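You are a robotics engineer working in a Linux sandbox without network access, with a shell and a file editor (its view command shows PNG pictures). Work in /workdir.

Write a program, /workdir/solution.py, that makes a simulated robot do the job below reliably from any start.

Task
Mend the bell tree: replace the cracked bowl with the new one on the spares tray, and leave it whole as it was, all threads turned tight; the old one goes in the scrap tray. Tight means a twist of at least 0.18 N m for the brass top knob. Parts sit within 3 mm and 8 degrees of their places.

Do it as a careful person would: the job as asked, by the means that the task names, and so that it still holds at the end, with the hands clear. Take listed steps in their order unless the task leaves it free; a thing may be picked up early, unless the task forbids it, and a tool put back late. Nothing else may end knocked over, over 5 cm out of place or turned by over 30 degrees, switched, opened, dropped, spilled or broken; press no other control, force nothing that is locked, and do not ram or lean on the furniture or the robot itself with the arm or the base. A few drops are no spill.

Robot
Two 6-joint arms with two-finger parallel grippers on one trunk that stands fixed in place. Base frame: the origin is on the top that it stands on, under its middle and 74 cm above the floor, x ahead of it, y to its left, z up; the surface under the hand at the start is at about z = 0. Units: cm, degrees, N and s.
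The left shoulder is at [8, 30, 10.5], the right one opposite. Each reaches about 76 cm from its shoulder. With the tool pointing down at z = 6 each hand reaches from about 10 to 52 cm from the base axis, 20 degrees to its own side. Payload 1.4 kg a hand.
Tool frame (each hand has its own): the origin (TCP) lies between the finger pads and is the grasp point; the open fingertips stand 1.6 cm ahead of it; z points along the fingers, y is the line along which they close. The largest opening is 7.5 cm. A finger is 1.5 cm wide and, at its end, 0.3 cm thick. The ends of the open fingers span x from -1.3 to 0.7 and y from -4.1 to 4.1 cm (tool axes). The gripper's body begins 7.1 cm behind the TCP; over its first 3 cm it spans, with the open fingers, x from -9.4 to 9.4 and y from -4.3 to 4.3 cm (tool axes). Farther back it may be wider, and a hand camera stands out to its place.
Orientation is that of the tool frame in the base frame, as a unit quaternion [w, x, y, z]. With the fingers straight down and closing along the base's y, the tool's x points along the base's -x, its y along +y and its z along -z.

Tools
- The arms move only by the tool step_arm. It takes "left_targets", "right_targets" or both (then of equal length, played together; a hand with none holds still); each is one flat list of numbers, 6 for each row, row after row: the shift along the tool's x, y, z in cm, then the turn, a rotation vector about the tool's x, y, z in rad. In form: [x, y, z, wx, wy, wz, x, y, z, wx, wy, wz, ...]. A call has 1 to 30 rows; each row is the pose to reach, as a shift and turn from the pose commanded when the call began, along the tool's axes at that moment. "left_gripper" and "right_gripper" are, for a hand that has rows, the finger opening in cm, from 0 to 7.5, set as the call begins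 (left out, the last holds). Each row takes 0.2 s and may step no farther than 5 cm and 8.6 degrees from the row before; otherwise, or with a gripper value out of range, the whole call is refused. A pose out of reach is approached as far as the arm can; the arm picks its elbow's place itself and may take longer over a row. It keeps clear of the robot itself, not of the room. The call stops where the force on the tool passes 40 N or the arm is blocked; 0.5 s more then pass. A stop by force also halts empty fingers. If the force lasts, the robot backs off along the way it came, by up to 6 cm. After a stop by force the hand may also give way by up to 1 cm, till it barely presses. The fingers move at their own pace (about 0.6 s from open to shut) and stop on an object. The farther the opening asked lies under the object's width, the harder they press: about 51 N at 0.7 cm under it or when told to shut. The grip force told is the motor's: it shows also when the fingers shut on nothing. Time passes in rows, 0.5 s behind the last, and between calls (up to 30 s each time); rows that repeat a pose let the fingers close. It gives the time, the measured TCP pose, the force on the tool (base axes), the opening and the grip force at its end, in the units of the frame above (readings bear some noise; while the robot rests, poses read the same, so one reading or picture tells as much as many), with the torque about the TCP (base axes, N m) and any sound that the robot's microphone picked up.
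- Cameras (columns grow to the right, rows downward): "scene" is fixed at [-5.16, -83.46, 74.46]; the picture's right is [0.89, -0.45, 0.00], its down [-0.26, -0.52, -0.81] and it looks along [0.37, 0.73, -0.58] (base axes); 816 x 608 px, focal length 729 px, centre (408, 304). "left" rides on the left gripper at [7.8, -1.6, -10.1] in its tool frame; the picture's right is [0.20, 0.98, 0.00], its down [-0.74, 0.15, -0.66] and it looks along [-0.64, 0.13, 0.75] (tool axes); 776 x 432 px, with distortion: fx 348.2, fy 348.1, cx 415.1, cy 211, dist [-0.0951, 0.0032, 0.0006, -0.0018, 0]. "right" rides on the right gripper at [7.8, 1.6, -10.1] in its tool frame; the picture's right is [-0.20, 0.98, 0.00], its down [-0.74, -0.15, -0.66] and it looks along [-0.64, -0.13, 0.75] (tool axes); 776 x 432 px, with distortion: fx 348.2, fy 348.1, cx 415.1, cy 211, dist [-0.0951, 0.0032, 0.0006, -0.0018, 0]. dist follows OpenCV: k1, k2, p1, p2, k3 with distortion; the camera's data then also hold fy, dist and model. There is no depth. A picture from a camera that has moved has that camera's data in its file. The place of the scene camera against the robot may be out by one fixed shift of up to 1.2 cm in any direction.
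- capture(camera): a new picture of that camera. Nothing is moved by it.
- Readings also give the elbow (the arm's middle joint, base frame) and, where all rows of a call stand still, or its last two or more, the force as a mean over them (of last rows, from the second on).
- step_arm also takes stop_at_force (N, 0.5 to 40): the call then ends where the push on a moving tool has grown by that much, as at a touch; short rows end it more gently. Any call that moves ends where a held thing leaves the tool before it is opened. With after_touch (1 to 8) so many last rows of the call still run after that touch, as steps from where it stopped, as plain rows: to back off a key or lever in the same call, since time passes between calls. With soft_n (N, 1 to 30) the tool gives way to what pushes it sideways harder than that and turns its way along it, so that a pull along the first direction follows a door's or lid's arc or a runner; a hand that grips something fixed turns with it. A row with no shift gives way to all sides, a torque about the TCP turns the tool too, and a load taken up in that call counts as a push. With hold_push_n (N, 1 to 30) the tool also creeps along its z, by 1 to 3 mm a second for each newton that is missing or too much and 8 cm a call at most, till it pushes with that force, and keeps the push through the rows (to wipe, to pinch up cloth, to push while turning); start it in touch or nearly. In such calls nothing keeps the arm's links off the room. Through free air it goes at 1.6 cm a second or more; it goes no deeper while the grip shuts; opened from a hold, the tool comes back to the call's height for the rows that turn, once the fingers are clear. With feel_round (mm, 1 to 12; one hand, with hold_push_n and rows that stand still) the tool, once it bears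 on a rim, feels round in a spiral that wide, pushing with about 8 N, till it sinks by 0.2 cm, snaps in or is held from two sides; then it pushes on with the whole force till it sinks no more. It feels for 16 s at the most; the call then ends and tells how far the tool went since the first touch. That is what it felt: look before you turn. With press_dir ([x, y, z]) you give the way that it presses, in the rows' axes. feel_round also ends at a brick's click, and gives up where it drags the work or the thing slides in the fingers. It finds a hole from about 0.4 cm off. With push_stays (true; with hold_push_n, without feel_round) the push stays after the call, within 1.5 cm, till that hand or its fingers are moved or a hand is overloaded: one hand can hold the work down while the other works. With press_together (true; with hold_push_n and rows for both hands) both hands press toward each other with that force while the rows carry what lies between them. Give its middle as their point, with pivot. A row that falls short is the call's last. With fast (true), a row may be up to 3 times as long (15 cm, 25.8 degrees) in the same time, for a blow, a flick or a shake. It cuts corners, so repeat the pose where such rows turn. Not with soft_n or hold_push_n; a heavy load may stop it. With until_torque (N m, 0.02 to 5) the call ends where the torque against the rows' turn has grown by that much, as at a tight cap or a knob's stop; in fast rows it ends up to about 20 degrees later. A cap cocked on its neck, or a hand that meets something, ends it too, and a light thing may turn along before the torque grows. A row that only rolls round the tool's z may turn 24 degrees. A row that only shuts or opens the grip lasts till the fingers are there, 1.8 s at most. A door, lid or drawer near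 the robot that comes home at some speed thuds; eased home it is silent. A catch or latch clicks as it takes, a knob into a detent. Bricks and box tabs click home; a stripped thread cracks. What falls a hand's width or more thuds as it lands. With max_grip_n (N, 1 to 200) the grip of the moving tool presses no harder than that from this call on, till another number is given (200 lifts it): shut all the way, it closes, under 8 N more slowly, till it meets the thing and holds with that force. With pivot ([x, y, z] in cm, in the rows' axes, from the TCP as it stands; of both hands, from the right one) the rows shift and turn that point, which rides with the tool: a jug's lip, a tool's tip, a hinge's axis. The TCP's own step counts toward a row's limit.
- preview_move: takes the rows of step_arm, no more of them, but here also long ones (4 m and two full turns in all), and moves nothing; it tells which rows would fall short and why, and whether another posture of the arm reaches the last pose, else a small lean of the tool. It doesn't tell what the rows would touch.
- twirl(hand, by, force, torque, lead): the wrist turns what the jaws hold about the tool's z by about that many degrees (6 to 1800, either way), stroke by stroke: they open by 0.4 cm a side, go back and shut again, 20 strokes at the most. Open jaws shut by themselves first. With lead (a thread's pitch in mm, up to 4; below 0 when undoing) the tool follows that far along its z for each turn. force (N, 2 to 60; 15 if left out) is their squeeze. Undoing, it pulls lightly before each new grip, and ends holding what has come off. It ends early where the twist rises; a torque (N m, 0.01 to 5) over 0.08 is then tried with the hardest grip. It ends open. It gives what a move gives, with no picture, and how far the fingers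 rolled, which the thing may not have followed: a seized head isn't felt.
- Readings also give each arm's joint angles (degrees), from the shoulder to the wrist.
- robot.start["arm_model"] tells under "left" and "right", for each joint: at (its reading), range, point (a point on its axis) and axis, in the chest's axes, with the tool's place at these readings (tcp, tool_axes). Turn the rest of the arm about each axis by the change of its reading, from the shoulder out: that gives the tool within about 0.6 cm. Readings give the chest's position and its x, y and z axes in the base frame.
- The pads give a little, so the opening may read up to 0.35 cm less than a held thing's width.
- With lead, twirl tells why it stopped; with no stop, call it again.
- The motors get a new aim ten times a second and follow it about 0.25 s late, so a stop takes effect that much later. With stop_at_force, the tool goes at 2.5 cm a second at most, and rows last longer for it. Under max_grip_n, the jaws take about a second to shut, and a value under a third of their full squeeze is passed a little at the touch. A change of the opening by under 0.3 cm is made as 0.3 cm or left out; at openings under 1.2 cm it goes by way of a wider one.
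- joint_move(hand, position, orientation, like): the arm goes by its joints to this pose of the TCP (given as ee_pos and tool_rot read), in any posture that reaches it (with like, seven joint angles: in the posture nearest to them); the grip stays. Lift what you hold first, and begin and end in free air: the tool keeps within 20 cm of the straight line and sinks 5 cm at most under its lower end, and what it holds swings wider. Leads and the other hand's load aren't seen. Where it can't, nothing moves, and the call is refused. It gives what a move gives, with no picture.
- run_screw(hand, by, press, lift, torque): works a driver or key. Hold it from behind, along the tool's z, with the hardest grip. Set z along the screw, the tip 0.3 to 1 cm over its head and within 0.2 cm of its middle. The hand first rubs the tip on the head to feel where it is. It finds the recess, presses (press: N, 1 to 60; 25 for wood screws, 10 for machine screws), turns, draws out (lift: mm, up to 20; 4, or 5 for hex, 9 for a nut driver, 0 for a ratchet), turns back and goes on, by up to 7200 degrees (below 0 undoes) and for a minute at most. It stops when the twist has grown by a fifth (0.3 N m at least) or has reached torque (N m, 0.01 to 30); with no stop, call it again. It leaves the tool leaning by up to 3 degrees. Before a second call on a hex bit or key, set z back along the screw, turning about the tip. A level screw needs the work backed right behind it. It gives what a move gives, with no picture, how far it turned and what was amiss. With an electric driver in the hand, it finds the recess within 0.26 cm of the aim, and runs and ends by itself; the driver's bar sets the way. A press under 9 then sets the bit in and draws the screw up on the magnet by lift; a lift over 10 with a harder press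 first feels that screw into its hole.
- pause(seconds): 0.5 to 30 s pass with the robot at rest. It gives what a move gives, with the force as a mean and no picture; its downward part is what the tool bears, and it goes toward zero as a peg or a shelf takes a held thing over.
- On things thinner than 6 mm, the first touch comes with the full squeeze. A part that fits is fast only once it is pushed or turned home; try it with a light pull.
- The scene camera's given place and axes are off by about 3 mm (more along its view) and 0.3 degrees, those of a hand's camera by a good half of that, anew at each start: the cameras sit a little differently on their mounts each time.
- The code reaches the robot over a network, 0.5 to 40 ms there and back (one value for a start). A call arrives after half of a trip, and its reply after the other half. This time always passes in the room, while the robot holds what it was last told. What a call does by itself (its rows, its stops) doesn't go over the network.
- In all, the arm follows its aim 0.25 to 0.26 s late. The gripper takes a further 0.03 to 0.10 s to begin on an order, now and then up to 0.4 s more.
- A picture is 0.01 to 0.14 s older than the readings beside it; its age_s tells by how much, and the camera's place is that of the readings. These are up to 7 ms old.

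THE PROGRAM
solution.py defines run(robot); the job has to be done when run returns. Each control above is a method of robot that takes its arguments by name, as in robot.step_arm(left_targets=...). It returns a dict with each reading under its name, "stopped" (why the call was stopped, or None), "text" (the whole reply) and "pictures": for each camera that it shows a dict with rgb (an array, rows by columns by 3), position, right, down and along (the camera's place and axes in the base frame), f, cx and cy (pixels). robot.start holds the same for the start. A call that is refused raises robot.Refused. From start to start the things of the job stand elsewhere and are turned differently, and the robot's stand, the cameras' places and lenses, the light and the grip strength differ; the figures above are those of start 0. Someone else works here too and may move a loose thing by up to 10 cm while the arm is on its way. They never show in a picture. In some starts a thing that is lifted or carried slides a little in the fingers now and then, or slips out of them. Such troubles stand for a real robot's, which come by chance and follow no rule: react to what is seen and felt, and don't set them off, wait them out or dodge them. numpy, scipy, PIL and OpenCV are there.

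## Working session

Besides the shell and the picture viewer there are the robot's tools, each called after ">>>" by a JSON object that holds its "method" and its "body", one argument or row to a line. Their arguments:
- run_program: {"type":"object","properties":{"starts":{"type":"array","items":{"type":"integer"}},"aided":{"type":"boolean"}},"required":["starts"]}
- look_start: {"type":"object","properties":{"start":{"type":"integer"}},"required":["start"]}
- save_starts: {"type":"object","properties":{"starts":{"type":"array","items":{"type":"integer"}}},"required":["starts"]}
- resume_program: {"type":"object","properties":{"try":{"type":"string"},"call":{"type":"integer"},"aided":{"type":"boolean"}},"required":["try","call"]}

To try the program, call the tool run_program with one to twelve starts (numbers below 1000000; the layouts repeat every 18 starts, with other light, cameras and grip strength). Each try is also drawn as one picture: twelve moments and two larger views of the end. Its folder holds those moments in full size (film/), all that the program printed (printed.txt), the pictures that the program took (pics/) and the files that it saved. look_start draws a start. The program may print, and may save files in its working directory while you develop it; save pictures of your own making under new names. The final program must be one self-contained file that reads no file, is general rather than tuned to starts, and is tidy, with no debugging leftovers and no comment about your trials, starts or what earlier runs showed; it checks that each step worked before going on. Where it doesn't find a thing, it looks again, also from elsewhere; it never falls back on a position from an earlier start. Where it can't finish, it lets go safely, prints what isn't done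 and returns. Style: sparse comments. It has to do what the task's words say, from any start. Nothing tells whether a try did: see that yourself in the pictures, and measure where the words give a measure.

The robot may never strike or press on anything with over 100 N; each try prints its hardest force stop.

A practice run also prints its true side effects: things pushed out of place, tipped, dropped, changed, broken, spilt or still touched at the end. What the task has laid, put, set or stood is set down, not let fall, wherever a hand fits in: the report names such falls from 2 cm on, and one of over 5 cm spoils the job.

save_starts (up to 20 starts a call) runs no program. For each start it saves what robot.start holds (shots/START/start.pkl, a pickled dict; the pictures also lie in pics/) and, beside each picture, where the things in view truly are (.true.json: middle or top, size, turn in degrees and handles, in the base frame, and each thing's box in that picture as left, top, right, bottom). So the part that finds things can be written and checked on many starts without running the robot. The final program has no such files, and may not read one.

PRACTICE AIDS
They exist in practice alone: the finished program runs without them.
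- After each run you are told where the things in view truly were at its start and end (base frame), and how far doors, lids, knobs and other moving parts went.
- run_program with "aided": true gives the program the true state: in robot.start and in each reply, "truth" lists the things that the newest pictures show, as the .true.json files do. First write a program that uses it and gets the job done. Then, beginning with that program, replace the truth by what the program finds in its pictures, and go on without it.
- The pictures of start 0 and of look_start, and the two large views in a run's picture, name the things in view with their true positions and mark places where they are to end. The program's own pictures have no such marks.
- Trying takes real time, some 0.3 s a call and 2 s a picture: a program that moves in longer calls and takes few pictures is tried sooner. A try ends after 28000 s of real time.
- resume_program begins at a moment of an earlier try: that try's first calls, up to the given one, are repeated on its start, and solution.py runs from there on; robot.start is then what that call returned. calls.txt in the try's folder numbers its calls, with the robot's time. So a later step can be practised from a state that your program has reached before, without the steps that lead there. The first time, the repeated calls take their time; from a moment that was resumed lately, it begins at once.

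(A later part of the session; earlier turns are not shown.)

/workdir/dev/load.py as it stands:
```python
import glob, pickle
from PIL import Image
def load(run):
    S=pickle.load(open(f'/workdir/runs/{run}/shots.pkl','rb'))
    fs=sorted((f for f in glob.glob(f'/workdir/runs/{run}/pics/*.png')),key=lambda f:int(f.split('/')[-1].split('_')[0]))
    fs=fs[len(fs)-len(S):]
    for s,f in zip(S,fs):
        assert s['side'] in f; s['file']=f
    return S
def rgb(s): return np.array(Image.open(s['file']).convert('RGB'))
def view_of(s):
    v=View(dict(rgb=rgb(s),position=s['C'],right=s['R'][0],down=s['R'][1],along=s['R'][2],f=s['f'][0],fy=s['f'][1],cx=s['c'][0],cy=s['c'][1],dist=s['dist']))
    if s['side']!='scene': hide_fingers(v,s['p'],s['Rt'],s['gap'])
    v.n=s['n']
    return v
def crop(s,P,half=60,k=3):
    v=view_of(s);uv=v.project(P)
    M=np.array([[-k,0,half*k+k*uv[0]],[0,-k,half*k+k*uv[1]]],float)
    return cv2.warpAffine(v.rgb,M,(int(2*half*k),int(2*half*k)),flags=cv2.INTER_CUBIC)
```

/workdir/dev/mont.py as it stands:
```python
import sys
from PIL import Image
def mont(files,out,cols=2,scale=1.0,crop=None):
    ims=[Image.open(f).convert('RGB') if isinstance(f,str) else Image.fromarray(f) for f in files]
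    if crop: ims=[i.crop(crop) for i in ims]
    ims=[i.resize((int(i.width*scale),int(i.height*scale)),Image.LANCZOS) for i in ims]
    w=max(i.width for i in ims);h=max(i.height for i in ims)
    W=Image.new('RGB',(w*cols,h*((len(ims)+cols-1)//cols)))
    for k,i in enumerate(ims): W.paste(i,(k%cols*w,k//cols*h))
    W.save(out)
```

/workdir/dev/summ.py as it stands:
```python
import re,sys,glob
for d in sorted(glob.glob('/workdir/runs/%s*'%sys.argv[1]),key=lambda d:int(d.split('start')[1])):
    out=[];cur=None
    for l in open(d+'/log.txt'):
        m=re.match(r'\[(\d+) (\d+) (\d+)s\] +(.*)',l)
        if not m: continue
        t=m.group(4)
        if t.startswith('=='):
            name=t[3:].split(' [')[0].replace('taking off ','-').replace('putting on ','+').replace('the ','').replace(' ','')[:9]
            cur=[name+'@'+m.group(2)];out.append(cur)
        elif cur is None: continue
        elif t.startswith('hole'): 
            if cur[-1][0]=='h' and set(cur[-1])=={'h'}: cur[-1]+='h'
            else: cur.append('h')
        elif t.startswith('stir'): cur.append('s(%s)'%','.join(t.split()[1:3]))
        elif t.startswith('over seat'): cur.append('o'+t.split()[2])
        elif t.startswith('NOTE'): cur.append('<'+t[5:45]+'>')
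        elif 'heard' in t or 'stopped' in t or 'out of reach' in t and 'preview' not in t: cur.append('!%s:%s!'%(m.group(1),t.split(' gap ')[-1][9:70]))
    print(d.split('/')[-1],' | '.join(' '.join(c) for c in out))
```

>>> {"method": "run_program", "body": {
  "starts": [55,56,57,58,59,60,61,62,63,64,65,66],
  "aided": true
}}

```text
start 55: the program ran to its end; ended at 774 s after 612 calls; force stops 0; side effects: none; picture: runs/018_start55/film.png
truly, at the start (base frame, cm): bell tree stand middle [16.7, 4.1, 10.1], turned -148.0 degrees; bowl middle [16.7, 4.1, 4.6], turned -148.0 degrees; bowl middle [16.7, 4.1, 7.1], turned -148.0 degrees; bowl middle [16.7, 4.1, 9.6], turned -148.0 degrees; bowl middle [21.0, 24.3, 1.5], turned -138.0 degrees; bowl middle [16.7, 4.1, 14.6], turned -148.0 degrees; bowl middle [16.7, 4.1, 17.0], turned -148.0 degrees; red collar middle [16.7, 4.1, 18.4], turned -148.0 degrees; brass top knob middle [16.7, 4.1, 20.2], turned -148.0 degrees; cracked bowl middle [16.7, 4.1, 12.1], turned -148.0 degrees; scrap tray top [23.3, -22.3, 0.4], turned -105.0 degrees; bell tree leaflet middle [50.9, -37.3, 13.3], turned -90.0 degrees; scrap tray middle [23.3, -22.3, 1.3], turned -105.0 degrees; spares tray middle [23.0, 21.7, 0.6], turned -98.0 degrees; blue t-shirt middle [43.7, -1.9, 3.2], its own corners (two of the hem, then the upper outer ends) [[51.6, -1.5, 0.1], [44.4, -2.3, 0.1], [38.8, 7.9, 0.1], [49.2, -9.6, 0.1]], the middle of its top edge [35.3, 0.3, 0.5], 20% lying open
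truly, at the end (base frame, cm): bell tree stand middle [16.7, 4.1, 10.1], turned -149.0 degrees; bowl middle [16.7, 4.1, 4.6], turned -150.0 degrees; bowl middle [16.7, 4.1, 7.1], turned -152.0 degrees; bowl middle [16.7, 4.1, 9.6], turned -153.0 degrees; bowl middle [16.8, 4.1, 12.0], turned 127.0 degrees; bowl middle [16.8, 4.1, 14.5], turned -152.0 degrees; bowl middle [16.8, 4.1, 17.0], turned -155.0 degrees; red collar middle [16.8, 4.2, 18.4], turned -155.0 degrees; brass top knob middle [16.7, 4.1, 20.1], turned -98.0 degrees; cracked bowl middle [23.1, -23.4, 1.3], turned 116.0 degrees; scrap tray top [23.2, -22.8, 0.4], turned -105.0 degrees; bell tree leaflet middle [50.9, -37.3, 13.3], turned -90.0 degrees; spares tray middle [23.0, 21.7, 0.6], turned -98.0 degrees; scrap tray middle [23.2, -22.8, 1.3], turned -105.0 degrees; blue t-shirt middle [43.7, -1.9, 3.2], its own corners (two of the hem, then the upper outer ends) [[51.6, -1.5, 0.1], [44.4, -2.3, 0.1], [38.8, 7.9, 0.1], [49.2, -9.6, 0.1]], the middle of its top edge [35.3, 0.3, 0.5], 20% lying open
The bell tree is mended.

start 56: the program ran to its end; ended at 770 s after 624 calls; force stops 0; side effects: none; picture: runs/018_start56/film.png
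truly, at the start (base frame, cm): bell tree stand middle [22.6, -0.4, 10.1], turned -90.0 degrees; bowl middle [22.6, -0.4, 4.6], turned -90.0 degrees; bowl middle [22.6, -0.4, 7.1], turned -90.0 degrees; bowl middle [22.6, -0.4, 9.6], turned -90.0 degrees; bowl middle [29.8, 22.4, 1.5], turned -88.0 degrees; bowl middle [22.6, -0.4, 14.6], turned -90.0 degrees; bowl middle [22.6, -0.4, 17.0], turned -90.0 degrees; red collar middle [22.6, -0.4, 18.4], turned -90.0 degrees; brass top knob middle [22.6, -0.4, 20.2], turned -90.0 degrees; cracked bowl middle [22.6, -0.4, 12.1], turned -90.0 degrees; scrap tray top [28.2, -23.8, 0.4], turned -91.0 degrees; bell tree leaflet middle [55.3, -36.3, 13.3], turned -92.0 degrees; scrap tray middle [28.2, -23.8, 1.3], turned -91.0 degrees; spares tray middle [28.4, 19.5, 0.6], turned -76.0 degrees; blue t-shirt middle [48.7, -1.9, 3.2], its own corners (two of the hem, then the upper outer ends) [[56.6, -1.5, 0.1], [49.4, -2.3, 0.1], [43.8, 7.9, 0.1], [54.2, -9.6, 0.1]], the middle of its top edge [40.3, 0.3, 0.5], 20% lying open
truly, at the end (base frame, cm): bell tree stand middle [22.6, -0.4, 10.1], turned -90.0 degrees; bowl middle [22.6, -0.5, 4.6], turned -92.0 degrees; bowl middle [22.6, -0.5, 7.1], turned -93.0 degrees; bowl middle [22.6, -0.5, 9.6], turned -94.0 degrees; bowl middle [22.6, -0.4, 12.0], turned -102.0 degrees; bowl middle [22.7, -0.4, 14.5], turned -101.0 degrees; bowl middle [22.6, -0.4, 17.0], turned -104.0 degrees; red collar middle [22.6, -0.4, 18.4], turned -102.0 degrees; brass top knob middle [22.6, -0.4, 20.1], turned -54.0 degrees; cracked bowl middle [28.3, -23.8, 1.3], turned -166.0 degrees; scrap tray top [28.2, -23.8, 0.4], turned -91.0 degrees; scrap tray middle [28.2, -23.8, 1.3], turned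 -91.0 degrees; spares tray middle [28.4, 19.5, 0.6], turned -76.0 degrees; bell tree leaflet middle [55.3, -36.3, 13.3], turned -92.0 degrees; blue t-shirt middle [48.7, -1.9, 3.2], its own corners (two of the hem, then the upper outer ends) [[56.6, -1.5, 0.1], [49.4, -2.3, 0.1], [43.8, 7.9, 0.1], [54.2, -9.6, 0.1]], the middle of its top edge [40.3, 0.3, 0.5], 20% lying open
The bell tree is mended.

start 57: the program ran to its end; ended at 768 s after 588 calls; force stops 0; side effects: none; picture: runs/018_start57/film.png
truly, at the start (base frame, cm): bell tree stand middle [18.4, 5.0, 10.1], turned -87.0 degrees; bowl middle [18.4, 5.0, 4.6], turned -87.0 degrees; bowl middle [18.4, 5.0, 7.1], turned -87.0 degrees; bowl middle [18.4, 5.0, 9.6], turned -87.0 degrees; bowl middle [27.4, 31.0, 1.5], turned -139.0 degrees; bowl middle [18.4, 5.0, 14.6], turned -87.0 degrees; bowl middle [18.4, 5.0, 17.0], turned -87.0 degrees; red collar middle [18.4, 5.0, 18.4], turned -87.0 degrees; brass top knob middle [18.4, 5.0, 20.2], turned -87.0 degrees; cracked bowl middle [18.4, 5.0, 12.1], turned -87.0 degrees; scrap tray top [22.4, -11.9, 0.4], turned -98.0 degrees; bell tree leaflet middle [51.3, -25.6, 13.3], turned -94.0 degrees; spares tray middle [24.3, 30.5, 0.6], turned -86.0 degrees; blue t-shirt middle [43.7, 8.1, 3.2], its own corners (two of the hem, then the upper outer ends) [[51.6, 8.5, 0.1], [44.4, 7.7, 0.1], [38.8, 17.9, 0.1], [49.2, 0.4, 0.1]], the middle of its top edge [35.3, 10.3, 0.5], 20% lying open; scrap tray middle [22.4, -11.9, 1.3], turned -98.0 degrees
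truly, at the end (base frame, cm): bell tree stand middle [18.5, 5.2, 10.1], turned -89.0 degrees; bowl middle [18.5, 5.2, 4.6], turned -90.0 degrees; bowl middle [18.5, 5.2, 7.1], turned -92.0 degrees; bowl middle [18.5, 5.2, 9.6], turned -93.0 degrees; bowl middle [18.5, 5.2, 12.0], turned 110.0 degrees; bowl middle [18.5, 5.1, 14.5], turned -96.0 degrees; bowl middle [18.5, 5.1, 17.0], turned -98.0 degrees; red collar middle [18.5, 5.1, 18.4], turned -111.0 degrees; brass top knob middle [18.5, 5.2, 20.1], turned -25.0 degrees; cracked bowl middle [22.7, -12.4, 1.3], turned -144.0 degrees; scrap tray top [22.4, -11.7, 0.4], turned -98.0 degrees; spares tray middle [24.4, 30.5, 0.6], turned -86.0 degrees; bell tree leaflet middle [51.3, -25.6, 13.3], turned -94.0 degrees; scrap tray middle [22.4, -11.7, 1.3], turned -98.0 degrees; blue t-shirt middle [43.7, 8.1, 3.2], its own corners (two of the hem, then the upper outer ends) [[51.6, 8.5, 0.1], [44.4, 7.7, 0.1], [38.8, 17.9, 0.1], [49.2, 0.4, 0.1]], the middle of its top edge [35.3, 10.3, 0.5], 20% lying open
truly, parts that move: light switch rocker turns from -7 (shut) to 7 (open) degrees: 7 at the start, 7 to 7 on the way, 7 at the end
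The bell tree is mended.

start 58: the program ran to its end; ended at 794 s after 650 calls; force stops 0; side effects: none; picture: runs/018_start58/film.png
truly, at the start (base frame, cm): bell tree stand middle [24.1, 9.0, 10.1], turned -114.0 degrees; bowl middle [24.1, 9.0, 4.6], turned -114.0 degrees; bowl middle [24.1, 9.0, 7.1], turned -114.0 degrees; bowl middle [24.1, 9.0, 9.6], turned -114.0 degrees; bowl middle [30.8, 34.0, 1.5], turned -33.0 degrees; bowl middle [24.1, 9.0, 14.6], turned -114.0 degrees; bowl middle [24.1, 9.0, 17.0], turned -114.0 degrees; red collar middle [24.1, 9.0, 18.4], turned -114.0 degrees; brass top knob middle [24.1, 9.0, 20.2], turned -114.0 degrees; cracked bowl middle [24.1, 9.0, 12.1], turned -114.0 degrees; bell tree leaflet middle [54.5, -29.0, 13.3], turned -88.0 degrees; spares tray middle [29.7, 31.9, 0.6], turned -95.0 degrees; scrap tray middle [27.6, -14.1, 1.3], turned -92.0 degrees; blue t-shirt middle [48.7, 8.1, 3.2], its own corners (two of the hem, then the upper outer ends) [[56.6, 8.5, 0.1], [49.4, 7.7, 0.1], [43.8, 17.9, 0.1], [54.2, 0.4, 0.1]], the middle of its top edge [40.3, 10.3, 0.5], 20% lying open
truly, at the end (base frame, cm): bell tree stand middle [24.1, 9.0, 10.1], turned -114.0 degrees; bowl middle [24.2, 8.9, 4.6], turned -116.0 degrees; bowl middle [24.2, 8.9, 7.1], turned -117.0 degrees; bowl middle [24.2, 8.9, 9.6], turned -119.0 degrees; bowl middle [24.1, 9.0, 12.0], turned -127.0 degrees; bowl middle [24.2, 8.9, 14.5], turned -121.0 degrees; bowl middle [24.2, 9.0, 17.0], turned -119.0 degrees; red collar middle [24.1, 8.9, 18.4], turned -125.0 degrees; brass top knob middle [24.1, 9.0, 20.1], turned -166.0 degrees; cracked bowl middle [27.6, -14.3, 1.3], turned -143.0 degrees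; scrap tray top [27.6, -14.1, 0.4], turned -92.0 degrees; spares tray middle [29.7, 31.9, 0.6], turned -95.0 degrees; bell tree leaflet middle [54.5, -29.0, 13.3], turned -88.0 degrees; scrap tray middle [27.6, -14.1, 1.3], turned -92.0 degrees; blue t-shirt middle [48.7, 8.1, 3.2], its own corners (two of the hem, then the upper outer ends) [[56.6, 8.5, 0.1], [49.4, 7.7, 0.1], [43.8, 17.9, 0.1], [54.2, 0.4, 0.1]], the middle of its top edge [40.3, 10.3, 0.5], 20% lying open
The bell tree is mended.

start 59: the program ran to its end; ended at 779 s after 617 calls; force stops 0; side effects: none; picture: runs/018_start59/film.png
truly, at the start (base frame, cm): bell tree stand middle [16.9, 12.9, 10.1], turned -67.0 degrees; bowl middle [16.9, 12.9, 4.6], turned -67.0 degrees; bowl middle [16.9, 12.9, 7.1], turned -67.0 degrees; bowl middle [16.9, 12.9, 9.6], turned -67.0 degrees; bowl middle [33.7, 28.0, 1.5], turned 107.0 degrees; bowl middle [16.9, 12.9, 14.6], turned -67.0 degrees; bowl middle [16.9, 12.9, 17.0], turned -67.0 degrees; red collar middle [16.9, 12.9, 18.4], turned -67.0 degrees; brass top knob middle [16.9, 12.9, 20.2], turned -67.0 degrees; cracked bowl middle [16.9, 12.9, 12.1], turned -67.0 degrees; scrap tray top [29.1, -13.5, 0.4], turned -77.0 degrees; spares tray middle [30.8, 30.4, 0.6], turned -92.0 degrees; bell tree leaflet middle [56.0, -27.4, 13.3], turned -75.0 degrees; scrap tray middle [29.1, -13.5, 1.3], turned -77.0 degrees; blue t-shirt middle [48.7, 8.1, 3.2], its own corners (two of the hem, then the upper outer ends) [[56.6, 8.5, 0.1], [49.4, 7.7, 0.1], [43.8, 17.9, 0.1], [54.2, 0.4, 0.1]], the middle of its top edge [40.3, 10.3, 0.5], 20% lying open
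truly, at the end (base frame, cm): bell tree stand middle [16.9, 13.1, 10.1], turned -68.0 degrees; bowl middle [16.9, 13.1, 4.6], turned -70.0 degrees; bowl middle [16.9, 13.1, 7.1], turned -71.0 degrees; bowl middle [16.9, 13.1, 9.6], turned -73.0 degrees; bowl middle [17.0, 13.0, 12.0], turned 100.0 degrees; bowl middle [17.0, 13.0, 14.5], turned -75.0 degrees; bowl middle [17.0, 13.0, 17.0], turned -74.0 degrees; red collar middle [17.0, 13.1, 18.4], turned -79.0 degrees; brass top knob middle [16.9, 13.1, 20.1], turned -93.0 degrees; cracked bowl middle [29.2, -13.5, 1.3], turned -107.0 degrees; scrap tray top [29.1, -13.5, 0.4], turned -77.0 degrees; spares tray middle [30.8, 30.3, 0.6], turned -92.0 degrees; scrap tray middle [29.1, -13.5, 1.3], turned -77.0 degrees; bell tree leaflet middle [56.0, -27.4, 13.3], turned -75.0 degrees; blue t-shirt middle [48.7, 8.1, 3.2], its own corners (two of the hem, then the upper outer ends) [[56.6, 8.5, 0.1], [49.4, 7.7, 0.1], [43.8, 17.9, 0.1], [54.2, 0.4, 0.1]], the middle of its top edge [40.3, 10.3, 0.5], 20% lying open
The bell tree is mended.

start 60: the program ran to its end; ended at 761 s after 613 calls; force stops 0; side effects: none; picture: runs/018_start60/film.png
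truly, at the start (base frame, cm): bell tree stand middle [27.2, 8.0, 10.1], turned -68.0 degrees; bowl middle [27.2, 8.0, 4.6], turned -68.0 degrees; bowl middle [27.2, 8.0, 7.1], turned -68.0 degrees; bowl middle [27.2, 8.0, 9.6], turned -68.0 degrees; bowl middle [23.9, 23.9, 1.5], turned 61.0 degrees; bowl middle [27.2, 8.0, 14.6], turned -68.0 degrees; bowl middle [27.2, 8.0, 17.0], turned -68.0 degrees; red collar middle [27.2, 8.0, 18.4], turned -68.0 degrees; brass top knob middle [27.2, 8.0, 20.2], turned -68.0 degrees; cracked bowl middle [27.2, 8.0, 12.1], turned -68.0 degrees; scrap tray top [27.7, -17.2, 0.4], turned -84.0 degrees; bell tree leaflet middle [56.3, -33.7, 13.3], turned -76.0 degrees; spares tray middle [25.5, 24.4, 0.6], turned -97.0 degrees; scrap tray middle [27.7, -17.2, 1.3], turned -84.0 degrees; blue t-shirt middle [48.7, 3.1, 3.2], its own corners (two of the hem, then the upper outer ends) [[56.6, 3.5, 0.1], [49.4, 2.7, 0.1], [43.8, 12.9, 0.1], [54.2, -4.6, 0.1]], the middle of its top edge [40.3, 5.3, 0.5], 20% lying open
truly, at the end (base frame, cm): bell tree stand middle [27.2, 8.0, 10.1], turned -69.0 degrees; bowl middle [27.2, 8.0, 4.6], turned -70.0 degrees; bowl middle [27.2, 8.0, 7.1], turned -71.0 degrees; bowl middle [27.2, 8.0, 9.6], turned -73.0 degrees; bowl middle [27.2, 8.1, 12.0], turned 73.0 degrees; bowl middle [27.2, 8.0, 14.5], turned -74.0 degrees; bowl middle [27.2, 8.0, 17.0], turned -73.0 degrees; red collar middle [27.2, 8.0, 18.4], turned -78.0 degrees; brass top knob middle [27.2, 8.0, 20.1], turned -26.0 degrees; cracked bowl middle [28.1, -17.6, 1.3], turned -68.0 degrees; scrap tray top [28.0, -17.4, 0.4], turned -84.0 degrees; spares tray middle [25.5, 24.4, 0.6], turned -97.0 degrees; scrap tray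 middle [28.0, -17.4, 1.3], turned -84.0 degrees; bell tree leaflet middle [56.3, -33.7, 13.3], turned -76.0 degrees; blue t-shirt middle [48.7, 3.1, 3.2], its own corners (two of the hem, then the upper outer ends) [[56.6, 3.5, 0.1], [49.4, 2.7, 0.1], [43.8, 12.9, 0.1], [54.2, -4.6, 0.1]], the middle of its top edge [40.3, 5.3, 0.5], 20% lying open
The bell tree is mended.

start 61: the program ran to its end; ended at 791 s after 645 calls; force stops 0; side effects: none; picture: runs/018_start61/film.png
truly, at the start (base frame, cm): bell tree stand middle [23.1, 5.8, 10.1], turned -129.0 degrees; bowl middle [23.1, 5.8, 4.6], turned -129.0 degrees; bowl middle [23.1, 5.8, 7.1], turned -129.0 degrees; bowl middle [23.1, 5.8, 9.6], turned -129.0 degrees; bowl middle [30.3, 33.2, 1.5], turned 22.0 degrees; bowl middle [23.1, 5.8, 14.6], turned -129.0 degrees; bowl middle [23.1, 5.8, 17.0], turned -129.0 degrees; red collar middle [23.1, 5.8, 18.4], turned -129.0 degrees; brass top knob middle [23.1, 5.8, 20.2], turned -129.0 degrees; cracked bowl middle [23.1, 5.8, 12.1], turned -129.0 degrees; scrap tray top [28.9, -12.9, 0.4], turned -99.0 degrees; bell tree leaflet middle [53.7, -25.5, 13.3], turned -93.0 degrees; spares tray middle [28.7, 30.8, 0.6], turned -97.0 degrees; scrap tray middle [28.9, -12.9, 1.3], turned -99.0 degrees; blue t-shirt middle [48.7, 8.1, 3.2], its own corners (two of the hem, then the upper outer ends) [[56.6, 8.5, 0.1], [49.4, 7.7, 0.1], [43.8, 17.9, 0.1], [54.2, 0.4, 0.1]], the middle of its top edge [40.3, 10.3, 0.5], 20% lying open
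truly, at the end (base frame, cm): bell tree stand middle [23.1, 5.8, 10.1], turned -130.0 degrees; bowl middle [23.1, 5.8, 4.6], turned -131.0 degrees; bowl middle [23.1, 5.8, 7.1], turned -133.0 degrees; bowl middle [23.1, 5.8, 9.6], turned -134.0 degrees; bowl middle [23.0, 5.8, 12.0], turned -87.0 degrees; bowl middle [23.1, 5.8, 14.5], turned -149.0 degrees; bowl middle [23.2, 5.8, 17.0], turned -149.0 degrees; red collar middle [23.1, 5.9, 18.4], turned -143.0 degrees; brass top knob middle [23.1, 5.8, 20.1], turned -144.0 degrees; cracked bowl middle [28.9, -13.1, 1.3], turned -158.0 degrees; scrap tray top [28.9, -12.9, 0.4], turned -99.0 degrees; spares tray middle [28.7, 30.8, 0.6], turned -97.0 degrees; bell tree leaflet middle [53.7, -25.5, 13.3], turned -93.0 degrees; scrap tray middle [28.9, -12.9, 1.3], turned -99.0 degrees; blue t-shirt middle [48.7, 8.1, 3.2], its own corners (two of the hem, then the upper outer ends) [[56.6, 8.5, 0.1], [49.4, 7.7, 0.1], [43.8, 17.9, 0.1], [54.2, 0.4, 0.1]], the middle of its top edge [40.3, 10.3, 0.5], 20% lying open
The bell tree is mended.

start 62: the program ran to its end; ended at 56 s after 52 calls; force stops 0; side effects: none; picture: runs/018_start62/film.png
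truly, at the start (base frame, cm): bell tree stand middle [17.6, 6.0, 10.1], turned -51.0 degrees; bowl middle [17.6, 6.0, 4.6], turned -51.0 degrees; bowl middle [17.6, 6.0, 7.1], turned -51.0 degrees; bowl middle [17.6, 6.0, 9.6], turned -51.0 degrees; bowl middle [27.0, 27.9, 1.5], turned 69.0 degrees; bowl middle [17.6, 6.0, 14.6], turned -51.0 degrees; bowl middle [17.6, 6.0, 17.0], turned -51.0 degrees; red collar middle [17.6, 6.0, 18.4], turned -51.0 degrees; brass top knob middle [17.6, 6.0, 20.2], turned -51.0 degrees; cracked bowl middle [17.6, 6.0, 12.1], turned -51.0 degrees; scrap tray top [29.3, -13.0, 0.4], turned -97.0 degrees; bell tree leaflet middle [53.7, -26.3, 13.3], turned -82.0 degrees; spares tray middle [29.3, 27.8, 0.6], turned -79.0 degrees; scrap tray middle [29.3, -13.0, 1.3], turned -97.0 degrees; blue t-shirt middle [48.7, 8.1, 3.2], its own corners (two of the hem, then the upper outer ends) [[56.6, 8.5, 0.1], [49.4, 7.7, 0.1], [43.8, 17.9, 0.1], [54.2, 0.4, 0.1]], the middle of its top edge [40.3, 10.3, 0.5], 20% lying open
truly, at the end (base frame, cm): bell tree stand middle [17.6, 6.0, 10.1], turned -51.0 degrees; bowl middle [17.6, 6.0, 4.6], turned -51.0 degrees; bowl middle [17.6, 6.0, 7.1], turned -51.0 degrees; bowl middle [17.6, 6.0, 9.6], turned -51.0 degrees; bowl middle [27.0, 27.9, 1.5], turned 69.0 degrees; bowl middle [17.6, 6.0, 14.6], turned -51.0 degrees; bowl middle [17.6, 6.0, 17.0], turned -51.0 degrees; red collar middle [17.6, 6.0, 18.4], turned -51.0 degrees; brass top knob middle [17.6, 6.0, 20.2], turned -51.0 degrees; cracked bowl middle [17.6, 6.0, 12.1], turned -51.0 degrees; scrap tray top [29.3, -13.0, 0.4], turned -97.0 degrees; spares tray middle [29.3, 27.8, 0.6], turned -79.0 degrees; bell tree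 leaflet middle [53.7, -26.3, 13.3], turned -82.0 degrees; scrap tray middle [29.3, -13.0, 1.3], turned -97.0 degrees; blue t-shirt middle [48.7, 8.1, 3.2], its own corners (two of the hem, then the upper outer ends) [[56.6, 8.5, 0.1], [49.4, 7.7, 0.1], [43.8, 17.9, 0.1], [54.2, 0.4, 0.1]], the middle of its top edge [40.3, 10.3, 0.5], 20% lying open
Not done: looking the job over, and all that follows (the right hand got no clear view of the tree).

start 63: the program ran to its end; ended at 772 s after 607 calls; force stops 0; side effects: none; picture: runs/018_start63/film.png
truly, at the start (base frame, cm): bell tree stand middle [24.0, 15.1, 10.1], turned -56.0 degrees; bowl middle [24.0, 15.1, 4.6], turned -56.0 degrees; bowl middle [24.0, 15.1, 7.1], turned -56.0 degrees; bowl middle [24.0, 15.1, 9.6], turned -56.0 degrees; bowl middle [28.0, 37.7, 1.5], turned -151.0 degrees; bowl middle [24.0, 15.1, 14.6], turned -56.0 degrees; bowl middle [24.0, 15.1, 17.0], turned -56.0 degrees; red collar middle [24.0, 15.1, 18.4], turned -56.0 degrees; brass top knob middle [24.0, 15.1, 20.2], turned -56.0 degrees; cracked bowl middle [24.0, 15.1, 12.1], turned -56.0 degrees; bell tree leaflet middle [54.3, -24.2, 13.3], turned -85.0 degrees; spares tray middle [26.6, 34.9, 0.6], turned -93.0 degrees; blue t-shirt middle [48.7, 13.1, 3.2], its own corners (two of the hem, then the upper outer ends) [[56.6, 13.5, 0.1], [49.4, 12.7, 0.1], [43.8, 22.9, 0.1], [54.2, 5.4, 0.1]], the middle of its top edge [40.3, 15.3, 0.5], 20% lying open; scrap tray middle [27.2, -9.2, 1.3], turned -62.0 degrees
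truly, at the end (base frame, cm): bell tree stand middle [24.0, 15.1, 10.1], turned -56.0 degrees; bowl middle [24.0, 15.1, 4.6], turned -58.0 degrees; bowl middle [24.0, 15.1, 7.1], turned -59.0 degrees; bowl middle [24.0, 15.1, 9.6], turned -61.0 degrees; bowl middle [24.0, 15.1, 12.0], turned 102.0 degrees; bowl middle [24.1, 15.0, 14.5], turned -64.0 degrees; bowl middle [24.1, 15.1, 17.0], turned -66.0 degrees; red collar middle [24.1, 15.1, 18.4], turned -63.0 degrees; brass top knob middle [24.0, 15.1, 20.1], turned -85.0 degrees; cracked bowl middle [27.0, -9.3, 1.3], turned -80.0 degrees; scrap tray top [27.2, -9.2, 0.4], turned -62.0 degrees; spares tray middle [26.6, 34.9, 0.6], turned -93.0 degrees; bell tree leaflet middle [54.3, -24.2, 13.3], turned -85.0 degrees; scrap tray middle [27.2, -9.2, 1.3], turned -62.0 degrees; blue t-shirt middle [48.7, 13.1, 3.2], its own corners (two of the hem, then the upper outer ends) [[56.6, 13.5, 0.1], [49.4, 12.7, 0.1], [43.8, 22.9, 0.1], [54.2, 5.4, 0.1]], the middle of its top edge [40.3, 15.3, 0.5], 20% lying open
The bell tree is mended.

start 64: the program ran to its end; ended at 774 s after 609 calls; force stops 0; side effects: none; picture: runs/018_start64/film.png
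truly, at the start (base frame, cm): bell tree stand middle [22.7, 8.7, 10.1], turned -141.0 degrees; bowl middle [22.7, 8.7, 4.6], turned -141.0 degrees; bowl middle [22.7, 8.7, 7.1], turned -141.0 degrees; bowl middle [22.7, 8.7, 9.6], turned -141.0 degrees; bowl middle [29.7, 32.5, 1.5], turned -146.0 degrees; bowl middle [22.7, 8.7, 14.6], turned -141.0 degrees; bowl middle [22.7, 8.7, 17.0], turned -141.0 degrees; red collar middle [22.7, 8.7, 18.4], turned -141.0 degrees; brass top knob middle [22.7, 8.7, 20.2], turned -141.0 degrees; cracked bowl middle [22.7, 8.7, 12.1], turned -141.0 degrees; scrap tray top [26.9, -13.0, 0.4], turned -71.0 degrees; spares tray middle [26.5, 30.3, 0.6], turned -107.0 degrees; bell tree leaflet middle [58.0, -24.3, 13.3], turned -92.0 degrees; scrap tray middle [26.9, -13.0, 1.3], turned -71.0 degrees; blue t-shirt middle [48.7, 8.1, 3.2], its own corners (two of the hem, then the upper outer ends) [[56.6, 8.5, 0.1], [49.4, 7.7, 0.1], [43.8, 17.9, 0.1], [54.2, 0.4, 0.1]], the middle of its top edge [40.3, 10.3, 0.5], 20% lying open
truly, at the end (base frame, cm): bell tree stand middle [22.7, 8.7, 10.1], turned -142.0 degrees; bowl middle [22.7, 8.7, 4.6], turned -143.0 degrees; bowl middle [22.7, 8.7, 7.1], turned -144.0 degrees; bowl middle [22.7, 8.7, 9.6], turned -146.0 degrees; bowl middle [22.6, 8.7, 12.0], turned 179.0 degrees; bowl middle [22.6, 8.7, 14.5], turned -147.0 degrees; bowl middle [22.7, 8.8, 17.0], turned -150.0 degrees; red collar middle [22.7, 8.7, 18.4], turned -150.0 degrees; brass top knob middle [22.7, 8.7, 20.1], turned 148.0 degrees; cracked bowl middle [27.1, -12.9, 1.3], turned 177.0 degrees; scrap tray top [26.9, -13.0, 0.4], turned -71.0 degrees; spares tray middle [26.5, 30.3, 0.6], turned -107.0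 degrees; scrap tray middle [26.9, -13.0, 1.3], turned -71.0 degrees; bell tree leaflet middle [58.0, -24.3, 13.3], turned -92.0 degrees; blue t-shirt middle [48.7, 8.1, 3.2], its own corners (two of the hem, then the upper outer ends) [[56.6, 8.5, 0.1], [49.4, 7.7, 0.1], [43.8, 17.9, 0.1], [54.2, 0.4, 0.1]], the middle of its top edge [40.3, 10.3, 0.5], 20% lying open
The bell tree is mended.

start 65: the program ran to its end; ended at 751 s after 595 calls; force stops 0; side effects: none; picture: runs/018_start65/film.png
truly, at the start (base frame, cm): bell tree stand middle [21.1, 7.3, 10.1], turned -108.0 degrees; bowl middle [21.1, 7.3, 4.6], turned -108.0 degrees; bowl middle [21.1, 7.3, 7.1], turned -108.0 degrees; bowl middle [21.1, 7.3, 9.6], turned -108.0 degrees; bowl middle [34.4, 28.8, 1.5], turned 148.0 degrees; bowl middle [21.1, 7.3, 14.6], turned -108.0 degrees; bowl middle [21.1, 7.3, 17.0], turned -108.0 degrees; red collar middle [21.1, 7.3, 18.4], turned -108.0 degrees; brass top knob middle [21.1, 7.3, 20.2], turned -108.0 degrees; cracked bowl middle [21.1, 7.3, 12.1], turned -108.0 degrees; scrap tray top [28.7, -13.5, 0.4], turned -102.0 degrees; spares tray middle [31.8, 30.4, 0.6], turned -86.0 degrees; bell tree leaflet middle [56.6, -25.1, 13.3], turned -97.0 degrees; scrap tray middle [28.7, -13.5, 1.3], turned -102.0 degrees; blue t-shirt middle [48.7, 8.1, 3.2], its own corners (two of the hem, then the upper outer ends) [[56.6, 8.5, 0.1], [49.4, 7.7, 0.1], [43.8, 17.9, 0.1], [54.2, 0.4, 0.1]], the middle of its top edge [40.3, 10.3, 0.5], 20% lying open
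truly, at the end (base frame, cm): bell tree stand middle [21.1, 7.4, 10.1], turned -108.0 degrees; bowl middle [21.1, 7.4, 4.6], turned -110.0 degrees; bowl middle [21.1, 7.4, 7.1], turned -111.0 degrees; bowl middle [21.1, 7.4, 9.6], turned -113.0 degrees; bowl middle [21.0, 7.4, 12.0], turned 96.0 degrees; bowl middle [21.1, 7.3, 14.5], turned -113.0 degrees; bowl middle [21.1, 7.3, 17.0], turned -115.0 degrees; red collar middle [21.1, 7.3, 18.4], turned -119.0 degrees; brass top knob middle [21.1, 7.4, 20.1], turned -175.0 degrees; cracked bowl middle [28.9, -13.6, 1.3], turned -140.0 degrees; scrap tray top [28.7, -13.5, 0.4], turned -102.0 degrees; spares tray middle [31.8, 30.3, 0.6], turned -86.0 degrees; bell tree leaflet middle [56.6, -25.1, 13.3], turned -97.0 degrees; scrap tray middle [28.7, -13.5, 1.3], turned -102.0 degrees; blue t-shirt middle [48.7, 8.1, 3.2], its own corners (two of the hem, then the upper outer ends) [[56.6, 8.5, 0.1], [49.4, 7.7, 0.1], [43.8, 17.9, 0.1], [54.2, 0.4, 0.1]], the middle of its top edge [40.3, 10.3, 0.5], 20% lying open
The bell tree is mended.

start 66: the program ran to its end; ended at 854 s after 676 calls; force stops 0; side effects: none; picture: runs/018_start66/film.png
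truly, at the start (base frame, cm): bell tree stand middle [20.3, 8.4, 10.1], turned -69.0 degrees; bowl middle [20.3, 8.4, 4.6], turned -69.0 degrees; bowl middle [20.3, 8.4, 7.1], turned -69.0 degrees; bowl middle [20.3, 8.4, 9.6], turned -69.0 degrees; bowl middle [29.3, 36.0, 1.5], turned 11.0 degrees; bowl middle [20.3, 8.4, 14.6], turned -69.0 degrees; bowl middle [20.3, 8.4, 17.0], turned -69.0 degrees; red collar middle [20.3, 8.4, 18.4], turned -69.0 degrees; brass top knob middle [20.3, 8.4, 20.2], turned -69.0 degrees; cracked bowl middle [20.3, 8.4, 12.1], turned -69.0 degrees; bell tree leaflet middle [57.1, -25.3, 13.3], turned -84.0 degrees; spares tray middle [28.0, 37.0, 0.6], turned -90.0 degrees; blue t-shirt middle [48.7, 13.1, 3.2], its own corners (two of the hem, then the upper outer ends) [[56.6, 13.5, 0.1], [49.4, 12.7, 0.1], [43.8, 22.9, 0.1], [54.2, 5.4, 0.1]], the middle of its top edge [40.3, 15.3, 0.5], 20% lying open; scrap tray middle [29.4, -8.8, 1.3], turned -91.0 degrees
truly, at the end (base frame, cm): bell tree stand middle [20.3, 8.4, 10.1], turned -70.0 degrees; bowl middle [20.3, 8.4, 4.6], turned -71.0 degrees; bowl middle [20.3, 8.4, 7.1], turned -72.0 degrees; bowl middle [20.3, 8.4, 9.6], turned -74.0 degrees; bowl middle [20.4, 8.4, 12.0], turned -25.0 degrees; bowl middle [20.3, 8.3, 14.5], turned -73.0 degrees; bowl middle [20.4, 8.3, 17.0], turned -75.0 degrees; red collar middle [20.4, 8.3, 18.4], turned -81.0 degrees; brass top knob middle [20.3, 8.4, 20.1], turned -23.0 degrees; cracked bowl middle [29.5, -8.8, 1.3], turned -96.0 degrees; scrap tray top [29.4, -8.8, 0.4], turned -91.0 degrees; spares tray middle [28.0, 37.0, 0.6], turned -90.0 degrees; bell tree leaflet middle [57.1, -25.3, 13.3], turned -84.0 degrees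; scrap tray middle [29.4, -8.8, 1.3], turned -91.0 degrees; blue t-shirt middle [48.7, 13.1, 3.2], its own corners (two of the hem, then the upper outer ends) [[56.6, 13.5, 0.1], [49.4, 12.7, 0.1], [43.8, 22.9, 0.1], [54.2, 5.4, 0.1]], the middle of its top edge [40.3, 15.3, 0.5], 20% lying open
The bell tree is mended.
```

```bash
cd /workdir/dev; python3 summ.py 018 | cut -c1-900; cut -c1-230 ../runs/018_start62/log.txt | grep -v "preview" | tail -50
```

```text
018_start55 lookingjo@0 | -knob@53 | -collar@196 | -bowl6@219 | -spacer6@242 | -bowl5@264 | -spacer5@286 | scrapping@308 | +newbowl@336 hh o0.06 | +spacer5@368 hh s(0.25,0.98) s(0.5,0.98) o6.18 hh o0.16 | +bowl5@410 hhh o0.02 | +spacer6@441 hh o0.14 | +bowl6@467 hh o0.04 | +collar@495 hh s(0.25,0.84) s(0.5,0.84) o0.26 | +knob@525 hh o0.1 !567: stopped in row 7 (left hand): the torque grew by the amount ! <twist 0.05 0.28> <twist 0.37 1.26> | end@768
018_start56 lookingjo@0 | -knob@46 | -collar@184 <clings> <clings> | -bowl6@218 | -spacer6@240 | -bowl5@262 | -spacer5@286 | scrapping@310 | +newbowl@336 hh o-0.0 | +spacer5@367 hh o0.15 | +bowl5@396 hhh o-0.04 | +spacer6@427 hh o0.04 | +bowl6@459 hhh o0.03 | +collar@489 hh o0.29 | +knob@516 hh s(0.25,0.74) o0.06 !571: stopped in row 6 (left hand): the torque grew by the amount ! <twist 0.2 0.17> <twist 0.31 1.29> | end@762
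018_start57 lookingjo@0 | -knob@48 | -collar@188 | -bowl6@210 | -spacer6@233 | -bowl5@255 | -spacer5@277 | scrapping@300 | +newbowl@327 hhh o-0.05 | +spacer5@361 hh o-0.04 | +bowl5@390 hh o-0.04 | +spacer6@420 hh s(0.25,0.78) s(0.5,0.79) o4.73 hh o0.29 | +bowl6@463 hh o-0.03 | +collar@491 hh s(0.25,0.78) s(0.5,0.77) o0.19 | +knob@526 hh o-0.04 !544: stopped in row 9 (left hand): the torque grew by the amount ! <twist 0.24 0.95> <twist 0.34 1.28> | end@761
018_start58 lookingjo@0 | -knob@47 | -collar@182 <clings> <clings> <clings> <clings> <clings> <clings> <clings> | -bowl6@239 | -spacer6@262 | -bowl5@283 | -spacer5@304 | scrapping@327 | +newbowl@352 hhhh o-0.06 | +spacer5@392 hh o0.15 | +bowl5@421 hhh o0.06 | +spacer6@453 hh s(0.25,0.71) s(0.5,0.7) o0.23 | +bowl6@486 hhh o0.03 | +collar@516 hhh o0.05 | +knob@546 hh o0.16 !601: stopped in row 6 (left hand): the torque grew by the amount ! <twist 0.24 0.38> <twist 0.35 1.2> | end@787
018_start59 lookingjo@0 | -knob@35 | -collar@176 | -bowl6@198 | -spacer6@221 | -bowl5@242 | -spacer5@266 | scrapping@287 | +newbowl@312 !256:stopped in row 5 (left hand): the held thing left the tool; t! <lost ['  File "solution.py", line 685, i> <fell the new bowl> <lead left [33.45 27.53  0.  ]> <lies [-0.02 -0.    1.  ] [('bowl', 4.8, > hh o-0.05 | +spacer5@373 hh o-0.03 | +bowl5@403 hh o-0.06 | +spacer6@431 hh s(0.25,0.56) s(0.25,0.83) s(0.5,0.8) o0.04 | +bowl6@468 hh o-0.04 | +collar@501 hh o0.26 | +knob@531 hh o-0.01 !576: stopped in row 4 (left hand): the torque grew by the amount ! <twist 0.23 0.71> <twist 0.33 1.21> | end@773
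018_start60 lookingjo@0 | -knob@45 | -collar@184 | -bowl6@205 | -spacer6@226 | -bowl5@246 | -spacer5@269 | scrapping@290 | +newbowl@315 hh o0.03 | +spacer5@347 hh o0.06 | +bowl5@373 hh o0.01 | +spacer6@402 hh s(0.25,0.83) s(0.5,0.83) o3.62 hh o0.21 | +bowl6@444 hh o0.04 | +collar@472 hh o0.26 | +knob@499 hh s(0.25,0.76) s(0.5,0.77) o0.71 hh o0.02 !569:stopped in row 8 (left hand): the torque grew by the amount a! <twist 0.23 0.38> <twist 0.33 1.23> | end@755
018_start61 lookingjo@0 | -knob@45 | -collar@181 <clings> | -bowl6@209 | -spacer6@232 | -bowl5@254 | -spacer5@277 | scrapping@300 | +newbowl@325 hh o0.01 | +spacer5@360 hh s(0.25,0.93) s(0.5,0.92) o6.21 hh o0.18 | +bowl5@401 hh o0.09 | +spacer6@432 hh s(0.25,0.42) o0.11 | +bowl6@465 hh o0.02 | +collar@493 hh o0.16 | +knob@525 <lead left [10.42 50.38  0.  ]> hh o0.05 !594: stopped in row 6 (left hand): the torque grew by the amount ! <twist 0.25 0.39> <twist 0.35 1.28> | end@784
018_start62 lookingjo@0 | end@51
018_start63 lookingjo@0 | -knob@47 | -collar@191 <clings> <clings> | -bowl6@222 | -spacer6@245 | -bowl5@266 | -spacer5@288 | scrapping@310 | +newbowl@333 hhh o-0.02 | +spacer5@369 hh o0.25 | +bowl5@400 hhh o0.05 | +spacer6@431 hh o0.04 | +bowl6@457 hhh o0.02 | +collar@488 hh o0.29 | +knob@514 hh o0.07 !560: stopped in row 4 (left hand): the torque grew by the amount ! <twist 0.28 0.35> <twist 0.36 1.29> | end@767
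018_start64 lookingjo@0 | -knob@46 | -collar@189 | -bowl6@211 | -spacer6@233 | -bowl5@254 | -spacer5@275 | scrapping@298 | +newbowl@324 !261:heard: thud stopped in row 7 (left hand): the held thing left! <lost ['  File "solution.py", line 685, i> <fell the new bowl> <lead left [29.51 30.21  0.  ]> <lies [-0.01  0.01  1.  ] [('bowl', 4.8, > hh o0.02 | +spacer5@379 hh o0.11 | +bowl5@411 hhh o0.02 | +spacer6@443 hh o0.14 | +bowl6@472 hh o0.03 | +collar@500 hh o0.06 | +knob@525 hh o0.12 !566:stopped in row 6 (left hand): the torque grew by the amount a! <twist 0.26 0.73> <twist 0.35 1.36> | end@768
018_start65 lookingjo@0 | -knob@47 | -collar@186 | -bowl6@207 | -spacer6@230 | -bowl5@252 | -spacer5@276 | scrapping@298 | +newbowl@322 hhh o0.0 | +spacer5@356 hh o0.27 | +bowl5@384 hhh o0.03 | +spacer6@417 hh o0.12 | +bowl6@444 hh o0.06 | +collar@474 hh o0.03 | +knob@500 hh o0.1 !547: stopped in row 5 (left hand): the torque grew by the amount ! <twist 0.26 0.48> <twist 0.33 1.31> | end@745
018_start66 lookingjo@0 | -knob@53 | -collar@200 | -bowl6@222 | -spacer6@246 | -bowl5@269 | -spacer5@294 | scrapping@315 | +newbowl@340 hh o0.06 | +spacer5@372 hh s(0.25,0.49) s(0.25,0.86) o0.09 | +bowl5@408 hhh o0.01 | +spacer6@443 hh s(0.25,0.74) s(0.25,0.8) s(0.5,0.8) o3.63 hh o0.13 | +bowl6@494 hh o-0.02 | +collar@524 hh s(0.25,1.0) s(0.5,0.99) o1.17 hh s(0.25,0.89) s(0.5,0.88) o1.17 hh s(0.25,0.75) o0.13 | +knob@590 hh s(0.25,0.77) s(0.5,0.78) o0.76 hh o0.18 !629: stopped in row 8 (left hand): the torque grew by the amount ! <twist 0.23 0.33> <twist 0.41 1.23> | end@847
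[15 14 21s]   fit tree [19.1   6.32 14.62] [-0.6  0.1] score 0.75 hue 0.63 sup 260.36
[15 14 21s] shine [4.44 4.43 4.34 3.4  4.32 4.31] [ 0.11  0.09  0.01 -0.93 -0.01 -0.02]
[15 14 22s] calib [ 0.04  0.51 -0.91 -3.95 -1.83 -2.77] [19.49  5.97] 1.53
[17 18 25s]     mv l [17.02 15.66 16.  ] err [0.01 0.   0.17] [ 0.1 -0.3  0.2] F [ 0.4 -2.6  3.9] Tz 0.05 gap 7.5 0.0
[18 18 26s]   shot 5 left looking the job over
[18 18 26s]   fit tree [19.43  5.89 14.98] [0.3 0.3] score 0.76 hue 0.68 sup 266.54
[18 18 26s] shine [4.36 4.4  4.36 3.35 4.18 4.18] [ 0.2   0.22  0.1  -1.85 -0.1  -0.11]
[18 18 27s] calib [ 0.07  0.65 -1.06 -3.9  -1.72 -2.63] [19.49  5.94] 1.34
[19 18 28s]   shot 6 scene looking the job over
[21 24 33s]     mv l [25.88 39.39 15.  ] err [ 0.03 -0.28 -0.05] [-0.1 -0.2 -0.4] F [-5.1 -0.7 -4. ] Tz -0.08 gap 7.5 0.0
[22 24 34s]   shot 7 left looking the job over
[24 26 35s]     mv l [16.91 49.1  15.  ] err [-0.11 -0.18 -0.16] [-0.2  0.4 -0. ] F [-3.2 -2.7 -4.5] Tz 0.02 gap 7.5 0.0
[25 26 36s]   shot 8 left looking the job over
[27 30 39s]     mv l [33.39 27.61 15.  ] err [-0.15  0.17  0.01] [0.1 0.1 0.4] F [-5.  -0.4 -2.9] Tz 0.07 gap 7.5 0.0
[28 30 40s]   shot 9 left looking the job over
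[30 32 43s]     mv l [25.52 24.45 15.  ] err [-0.08 -0.    0.08] [-0.1 -0.2 -0.3] F [-0.6  0.9 -0.2] Tz -0.07 gap 7.5 0.0
[31 32 43s]   shot 10 left looking the job over
[31 32 44s] spares tray namespace(p=array([31.19, 27.52,  0.  ]), yaw=11.0, score=1.279197713325113)
[33 35 46s]     mv l [25.88 39.39 15.  ] err [-0.18 -0.06 -0.06] [0.  0.2 0.3] F [2.  0.4 2.3] Tz 0.09 gap 7.5 0.1
[34 35 47s]   shot 11 left looking the job over
[36 36 48s]     mv l [16.91 49.1  15.  ] err [-0.2  -0.27 -0.13] [0.  0.1 0.1] F [-0.2 -2.5 -1.3] Tz 0.02 gap 7.5 0.1
[37 37 49s] anchor [-0.04  0.   -0.01]
[38 37 50s]   shot 12 left looking the job over
[40 41 53s]     mv l [33.39 27.61 15.  ] err [-0.21  0.05 -0.04] [ 0.  -0.   0.3] F [-5.5  0.5 -3.7] Tz 0.04 gap 7.5 0.0
[41 41 53s]   shot 13 left looking the job over
[41 41 53s] spots [28.46 44.05  0.  ] [23.02 50.31  0.  ] [39.47 38.36  0.  ] [15.92 54.58  0.  ] [48.39 27.05  0.  ] [ 7.84 56.45  0.  ] [36.16 46.74  0.  ] [30.81 53.98  0.  ] [48.08 35.92  0.  ] [45.93 44.55  0.  ] [11.98 63.99
[43 44 56s]     mv r [14.27 -4.64 19.  ] err [ 0.01  0.03 -0.09] [-0.4  0.3 -0.4] F [-1.8  2.2  4.8] Tz -0.12 gap 7.5 0.0
[44 44 57s]   shot 14 right looking the job over
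[44 44 58s]   fit tree [16.96  5.55 14.18] [ 4.  -6.3] score 0.52 hue 0.72 sup 94.78
[46 48 60s]     mv r [ 9.02  1.46 15.  ] err [-0.11  0.05 -0.07] [-0.2  0.2  0.1] F [-0.8  3.9  4.1] Tz 0.01 gap 7.5 0.1
[47 48 61s]   shot 15 right looking the job over
[47 48 62s]   fit tree [20.73  8.01 12.13] [ 1.4 -2.2] score 0.49 hue 0.61 sup 93.66
[49 51 64s]     mv r [17.38  4.86 25.  ] err [-0.09 -0.24 -0.01] [-0.3 -0.2 -0.3] F [-1.   2.   2.7] Tz -0.16 gap 7.5 0.0
[50 51 64s]   shot 16 right looking the job over
[50 51 65s]   fit tree [16.35  6.88 15.94] [ 5.5 -3.4] score 0.76 hue 0.88 sup 108.53
[50 51 65s] calib [ 0.56  1.21  0.27 -0.02  6.28 -1.84] [18.8   6.04] 0.19
[50 51 65s] Traceback (most recent call last):
  File "solution.py", line 1480, in run
    step(*args)
    ~~~~^^^^^^^
  File "solution.py", line 1423, in survey
    self.calibrate(self.right, [(0, 14, 19, 42), (-35, 12, 15, 30), (0, 4, 25, 35)])
    ~~~~~~~~~~~~~~^^^^^^^^^^^^^^^^^^^^^^^^^^^^^^^^^^^^^^^^^^^^^^^^^^^^^^^^^^^^^^^^^^
  File "solution.py", line 838, in calibrate
    raise Trouble('the %s hand got no clear view of the tree' % hand.side)
<run_path>.Trouble: the right hand got no clear view of the tree

[50 51 65s] == end [('bell tr', 12.4, [17.6, 6.0, 10.1], -51.0, 0), ('bowl', 4.8, [27.0, 27.9, 1.5], 69.0, 0), ('bowl', 4.4, [17.6, 6.0, 14.6], -51.0, 0), ('bowl', 4.0, [17.6, 6.0, 17.0], -51.0, 0), ('red col', 2.1, [17.6, 6.0, 18
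[51 53 69s]     mv l [32.99 30.01 18.  ] err [ 0.04 -0.08 -0.02] [ 0.   0.2 -0. ] F [-0.8 -0.7 -2.2] Tz 0.05 gap 7.5 0.0
[52 56 71s]     mv r [ 32.99 -29.99  18.  ] err [ 0.28 -0.02 -0.  ] [-0.2 -0.3  0.1] F [5.1 1.6 3.5] Tz -0.04 gap 7.5 0.2
```

```bash
cd /workdir/dev; cat lib2.py; cat show.py; head -22 ../runs/018_start62/log.txt | cut -c1-200; python3 show.py 018_start62 14 15 16 5
```

```text
import glob,os,json,time,sys
sys.path.insert(0,'/workdir/dev')
for f in sorted(glob.glob('/workdir/dev/src/[1-7]*.py')): exec(compile(open(f).read(),f,'exec'))
exec(open('/workdir/dev/z_dev.py').read()); exec(open('/workdir/dev/load.py').read())
from mont import mont
def draw(view, pieces, p, axis, box=None, k=4, pad=25):
    Q,n=outline(view,pieces,p,axis)
    uv=view.project(Q if len(Q) else p[None])
    if box is None:
        box=(max(0,int(uv[:,0].min()-pad)),max(0,int(uv[:,1].min()-pad)),min(view.w,int(uv[:,0].max()+pad)),min(view.h,int(uv[:,1].max()+pad)))
    im=cv2.resize(view.rgb[box[1]:box[3],box[0]:box[2]],None,fx=k,fy=k,interpolation=cv2.INTER_CUBIC)
    for u in uv:
        cv2.circle(im,tuple(np.rint(((u-box[:2])+0.5)*k-0.5).astype(int)),1,(0,255,255),-1)
    return im
def truth0(s):
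    T={}
    for f in glob.glob(f'/workdir/shots/{s}/pics/*.true.json'):
        for t in json.load(open(f))['things']:
            if 'centre' in t and not (t['name']=='bowl' and t['centre'][2]>2): T[t['name']]=(np.array(t['centre'])*FLAT,t.get('yaw'))
    return T
exec(open('/workdir/dev/lib2.py').read())
S=load(sys.argv[1]);ims=[]
for n in map(int,sys.argv[2:]):
    v=view_of(S[n]);im=v.rgb.copy();cv2.putText(im,str(n),(5,25),0,.9,(0,255,255),2);ims.append(cv2.resize(im,(640,356)))
mont(ims,'/workdir/pics/z.png',2)
[0 0 0s] == looking the job over []
[1 1 0s] anchor [0. 0. 0.]
[2 2 1s] anchor [0. 0. 0.]
[3 2 2s]   shot 0 scene looking the job over
[4 2 4s]     preview every row is in reach
[5 5 7s]     mv l [14.93 12.48 26.  ] err [-0.07 -0.07 -0.04] [ 0.1 -0.1 -0.4] F [ 2.3 -0.9  4.9] Tz -0.02 gap 7.5 0.0
[6 5 8s]   shot 1 left looking the job over
[6 5 8s]   fit tree [18.62  8.67 13.55] [ 2.8 -4.1] score 0.75 hue 0.91 sup 86.06
[7 5 9s]     preview every row is in reach
[8 7 9s]     mv l [17.6  10.39 25.5 ] err [-0.07  0.17 -0.19] [0.4 0.2 0. ] F [-3.9  1.5 -7.4] Tz 0.16 gap 7.5 0.1
[9 7 10s]   shot 2 left looking the job over
[9 7 11s]   fit tree [18.66  8.48 13.72] [ 3.5 -4.5] score 0.77 hue 0.88 sup 88.98
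[9 7 11s] calib [ 0.13 -2.51  1.05 -3.77  0.51 -0.45] [19.69  7.2 ] 0.39
[10 7 12s]     preview every row is in reach
[11 9 13s]     mv l [17.8   7.85 25.  ] err [ 0.05 -0.03 -0.  ] [-0.1 -0.2 -0.4] F [ 1.8 -2.3  2.4] Tz -0.11 gap 7.5 0.0
[12 9 14s]   shot 3 left looking the job over
[12 9 15s]   fit tree [20.06  6.96 15.57] [-0.   2.2] score 0.75 hue 0.9 sup 100.25
[12 9 15s] calib [ 0.13 -0.6   0.13 -4.3  -0.96 -3.08] [19.8   6.37] 1.2
[13 9 16s]     preview every row is in reach
[14 14 19s]     mv l [22.59 17.01 14.  ] err [-0.    0.08  0.1 ] [ 0.  -0.4  0. ] F [-3.2 -1.6  0.7] Tz 0.11 gap 7.5 0.0
[15 14 20s]   shot 4 left looking the job over
[15 14 21s]   fit tree [19.1   6.32 14.62] [-0.6  0.1] score 0.75 hue 0.63 sup 260.36
```

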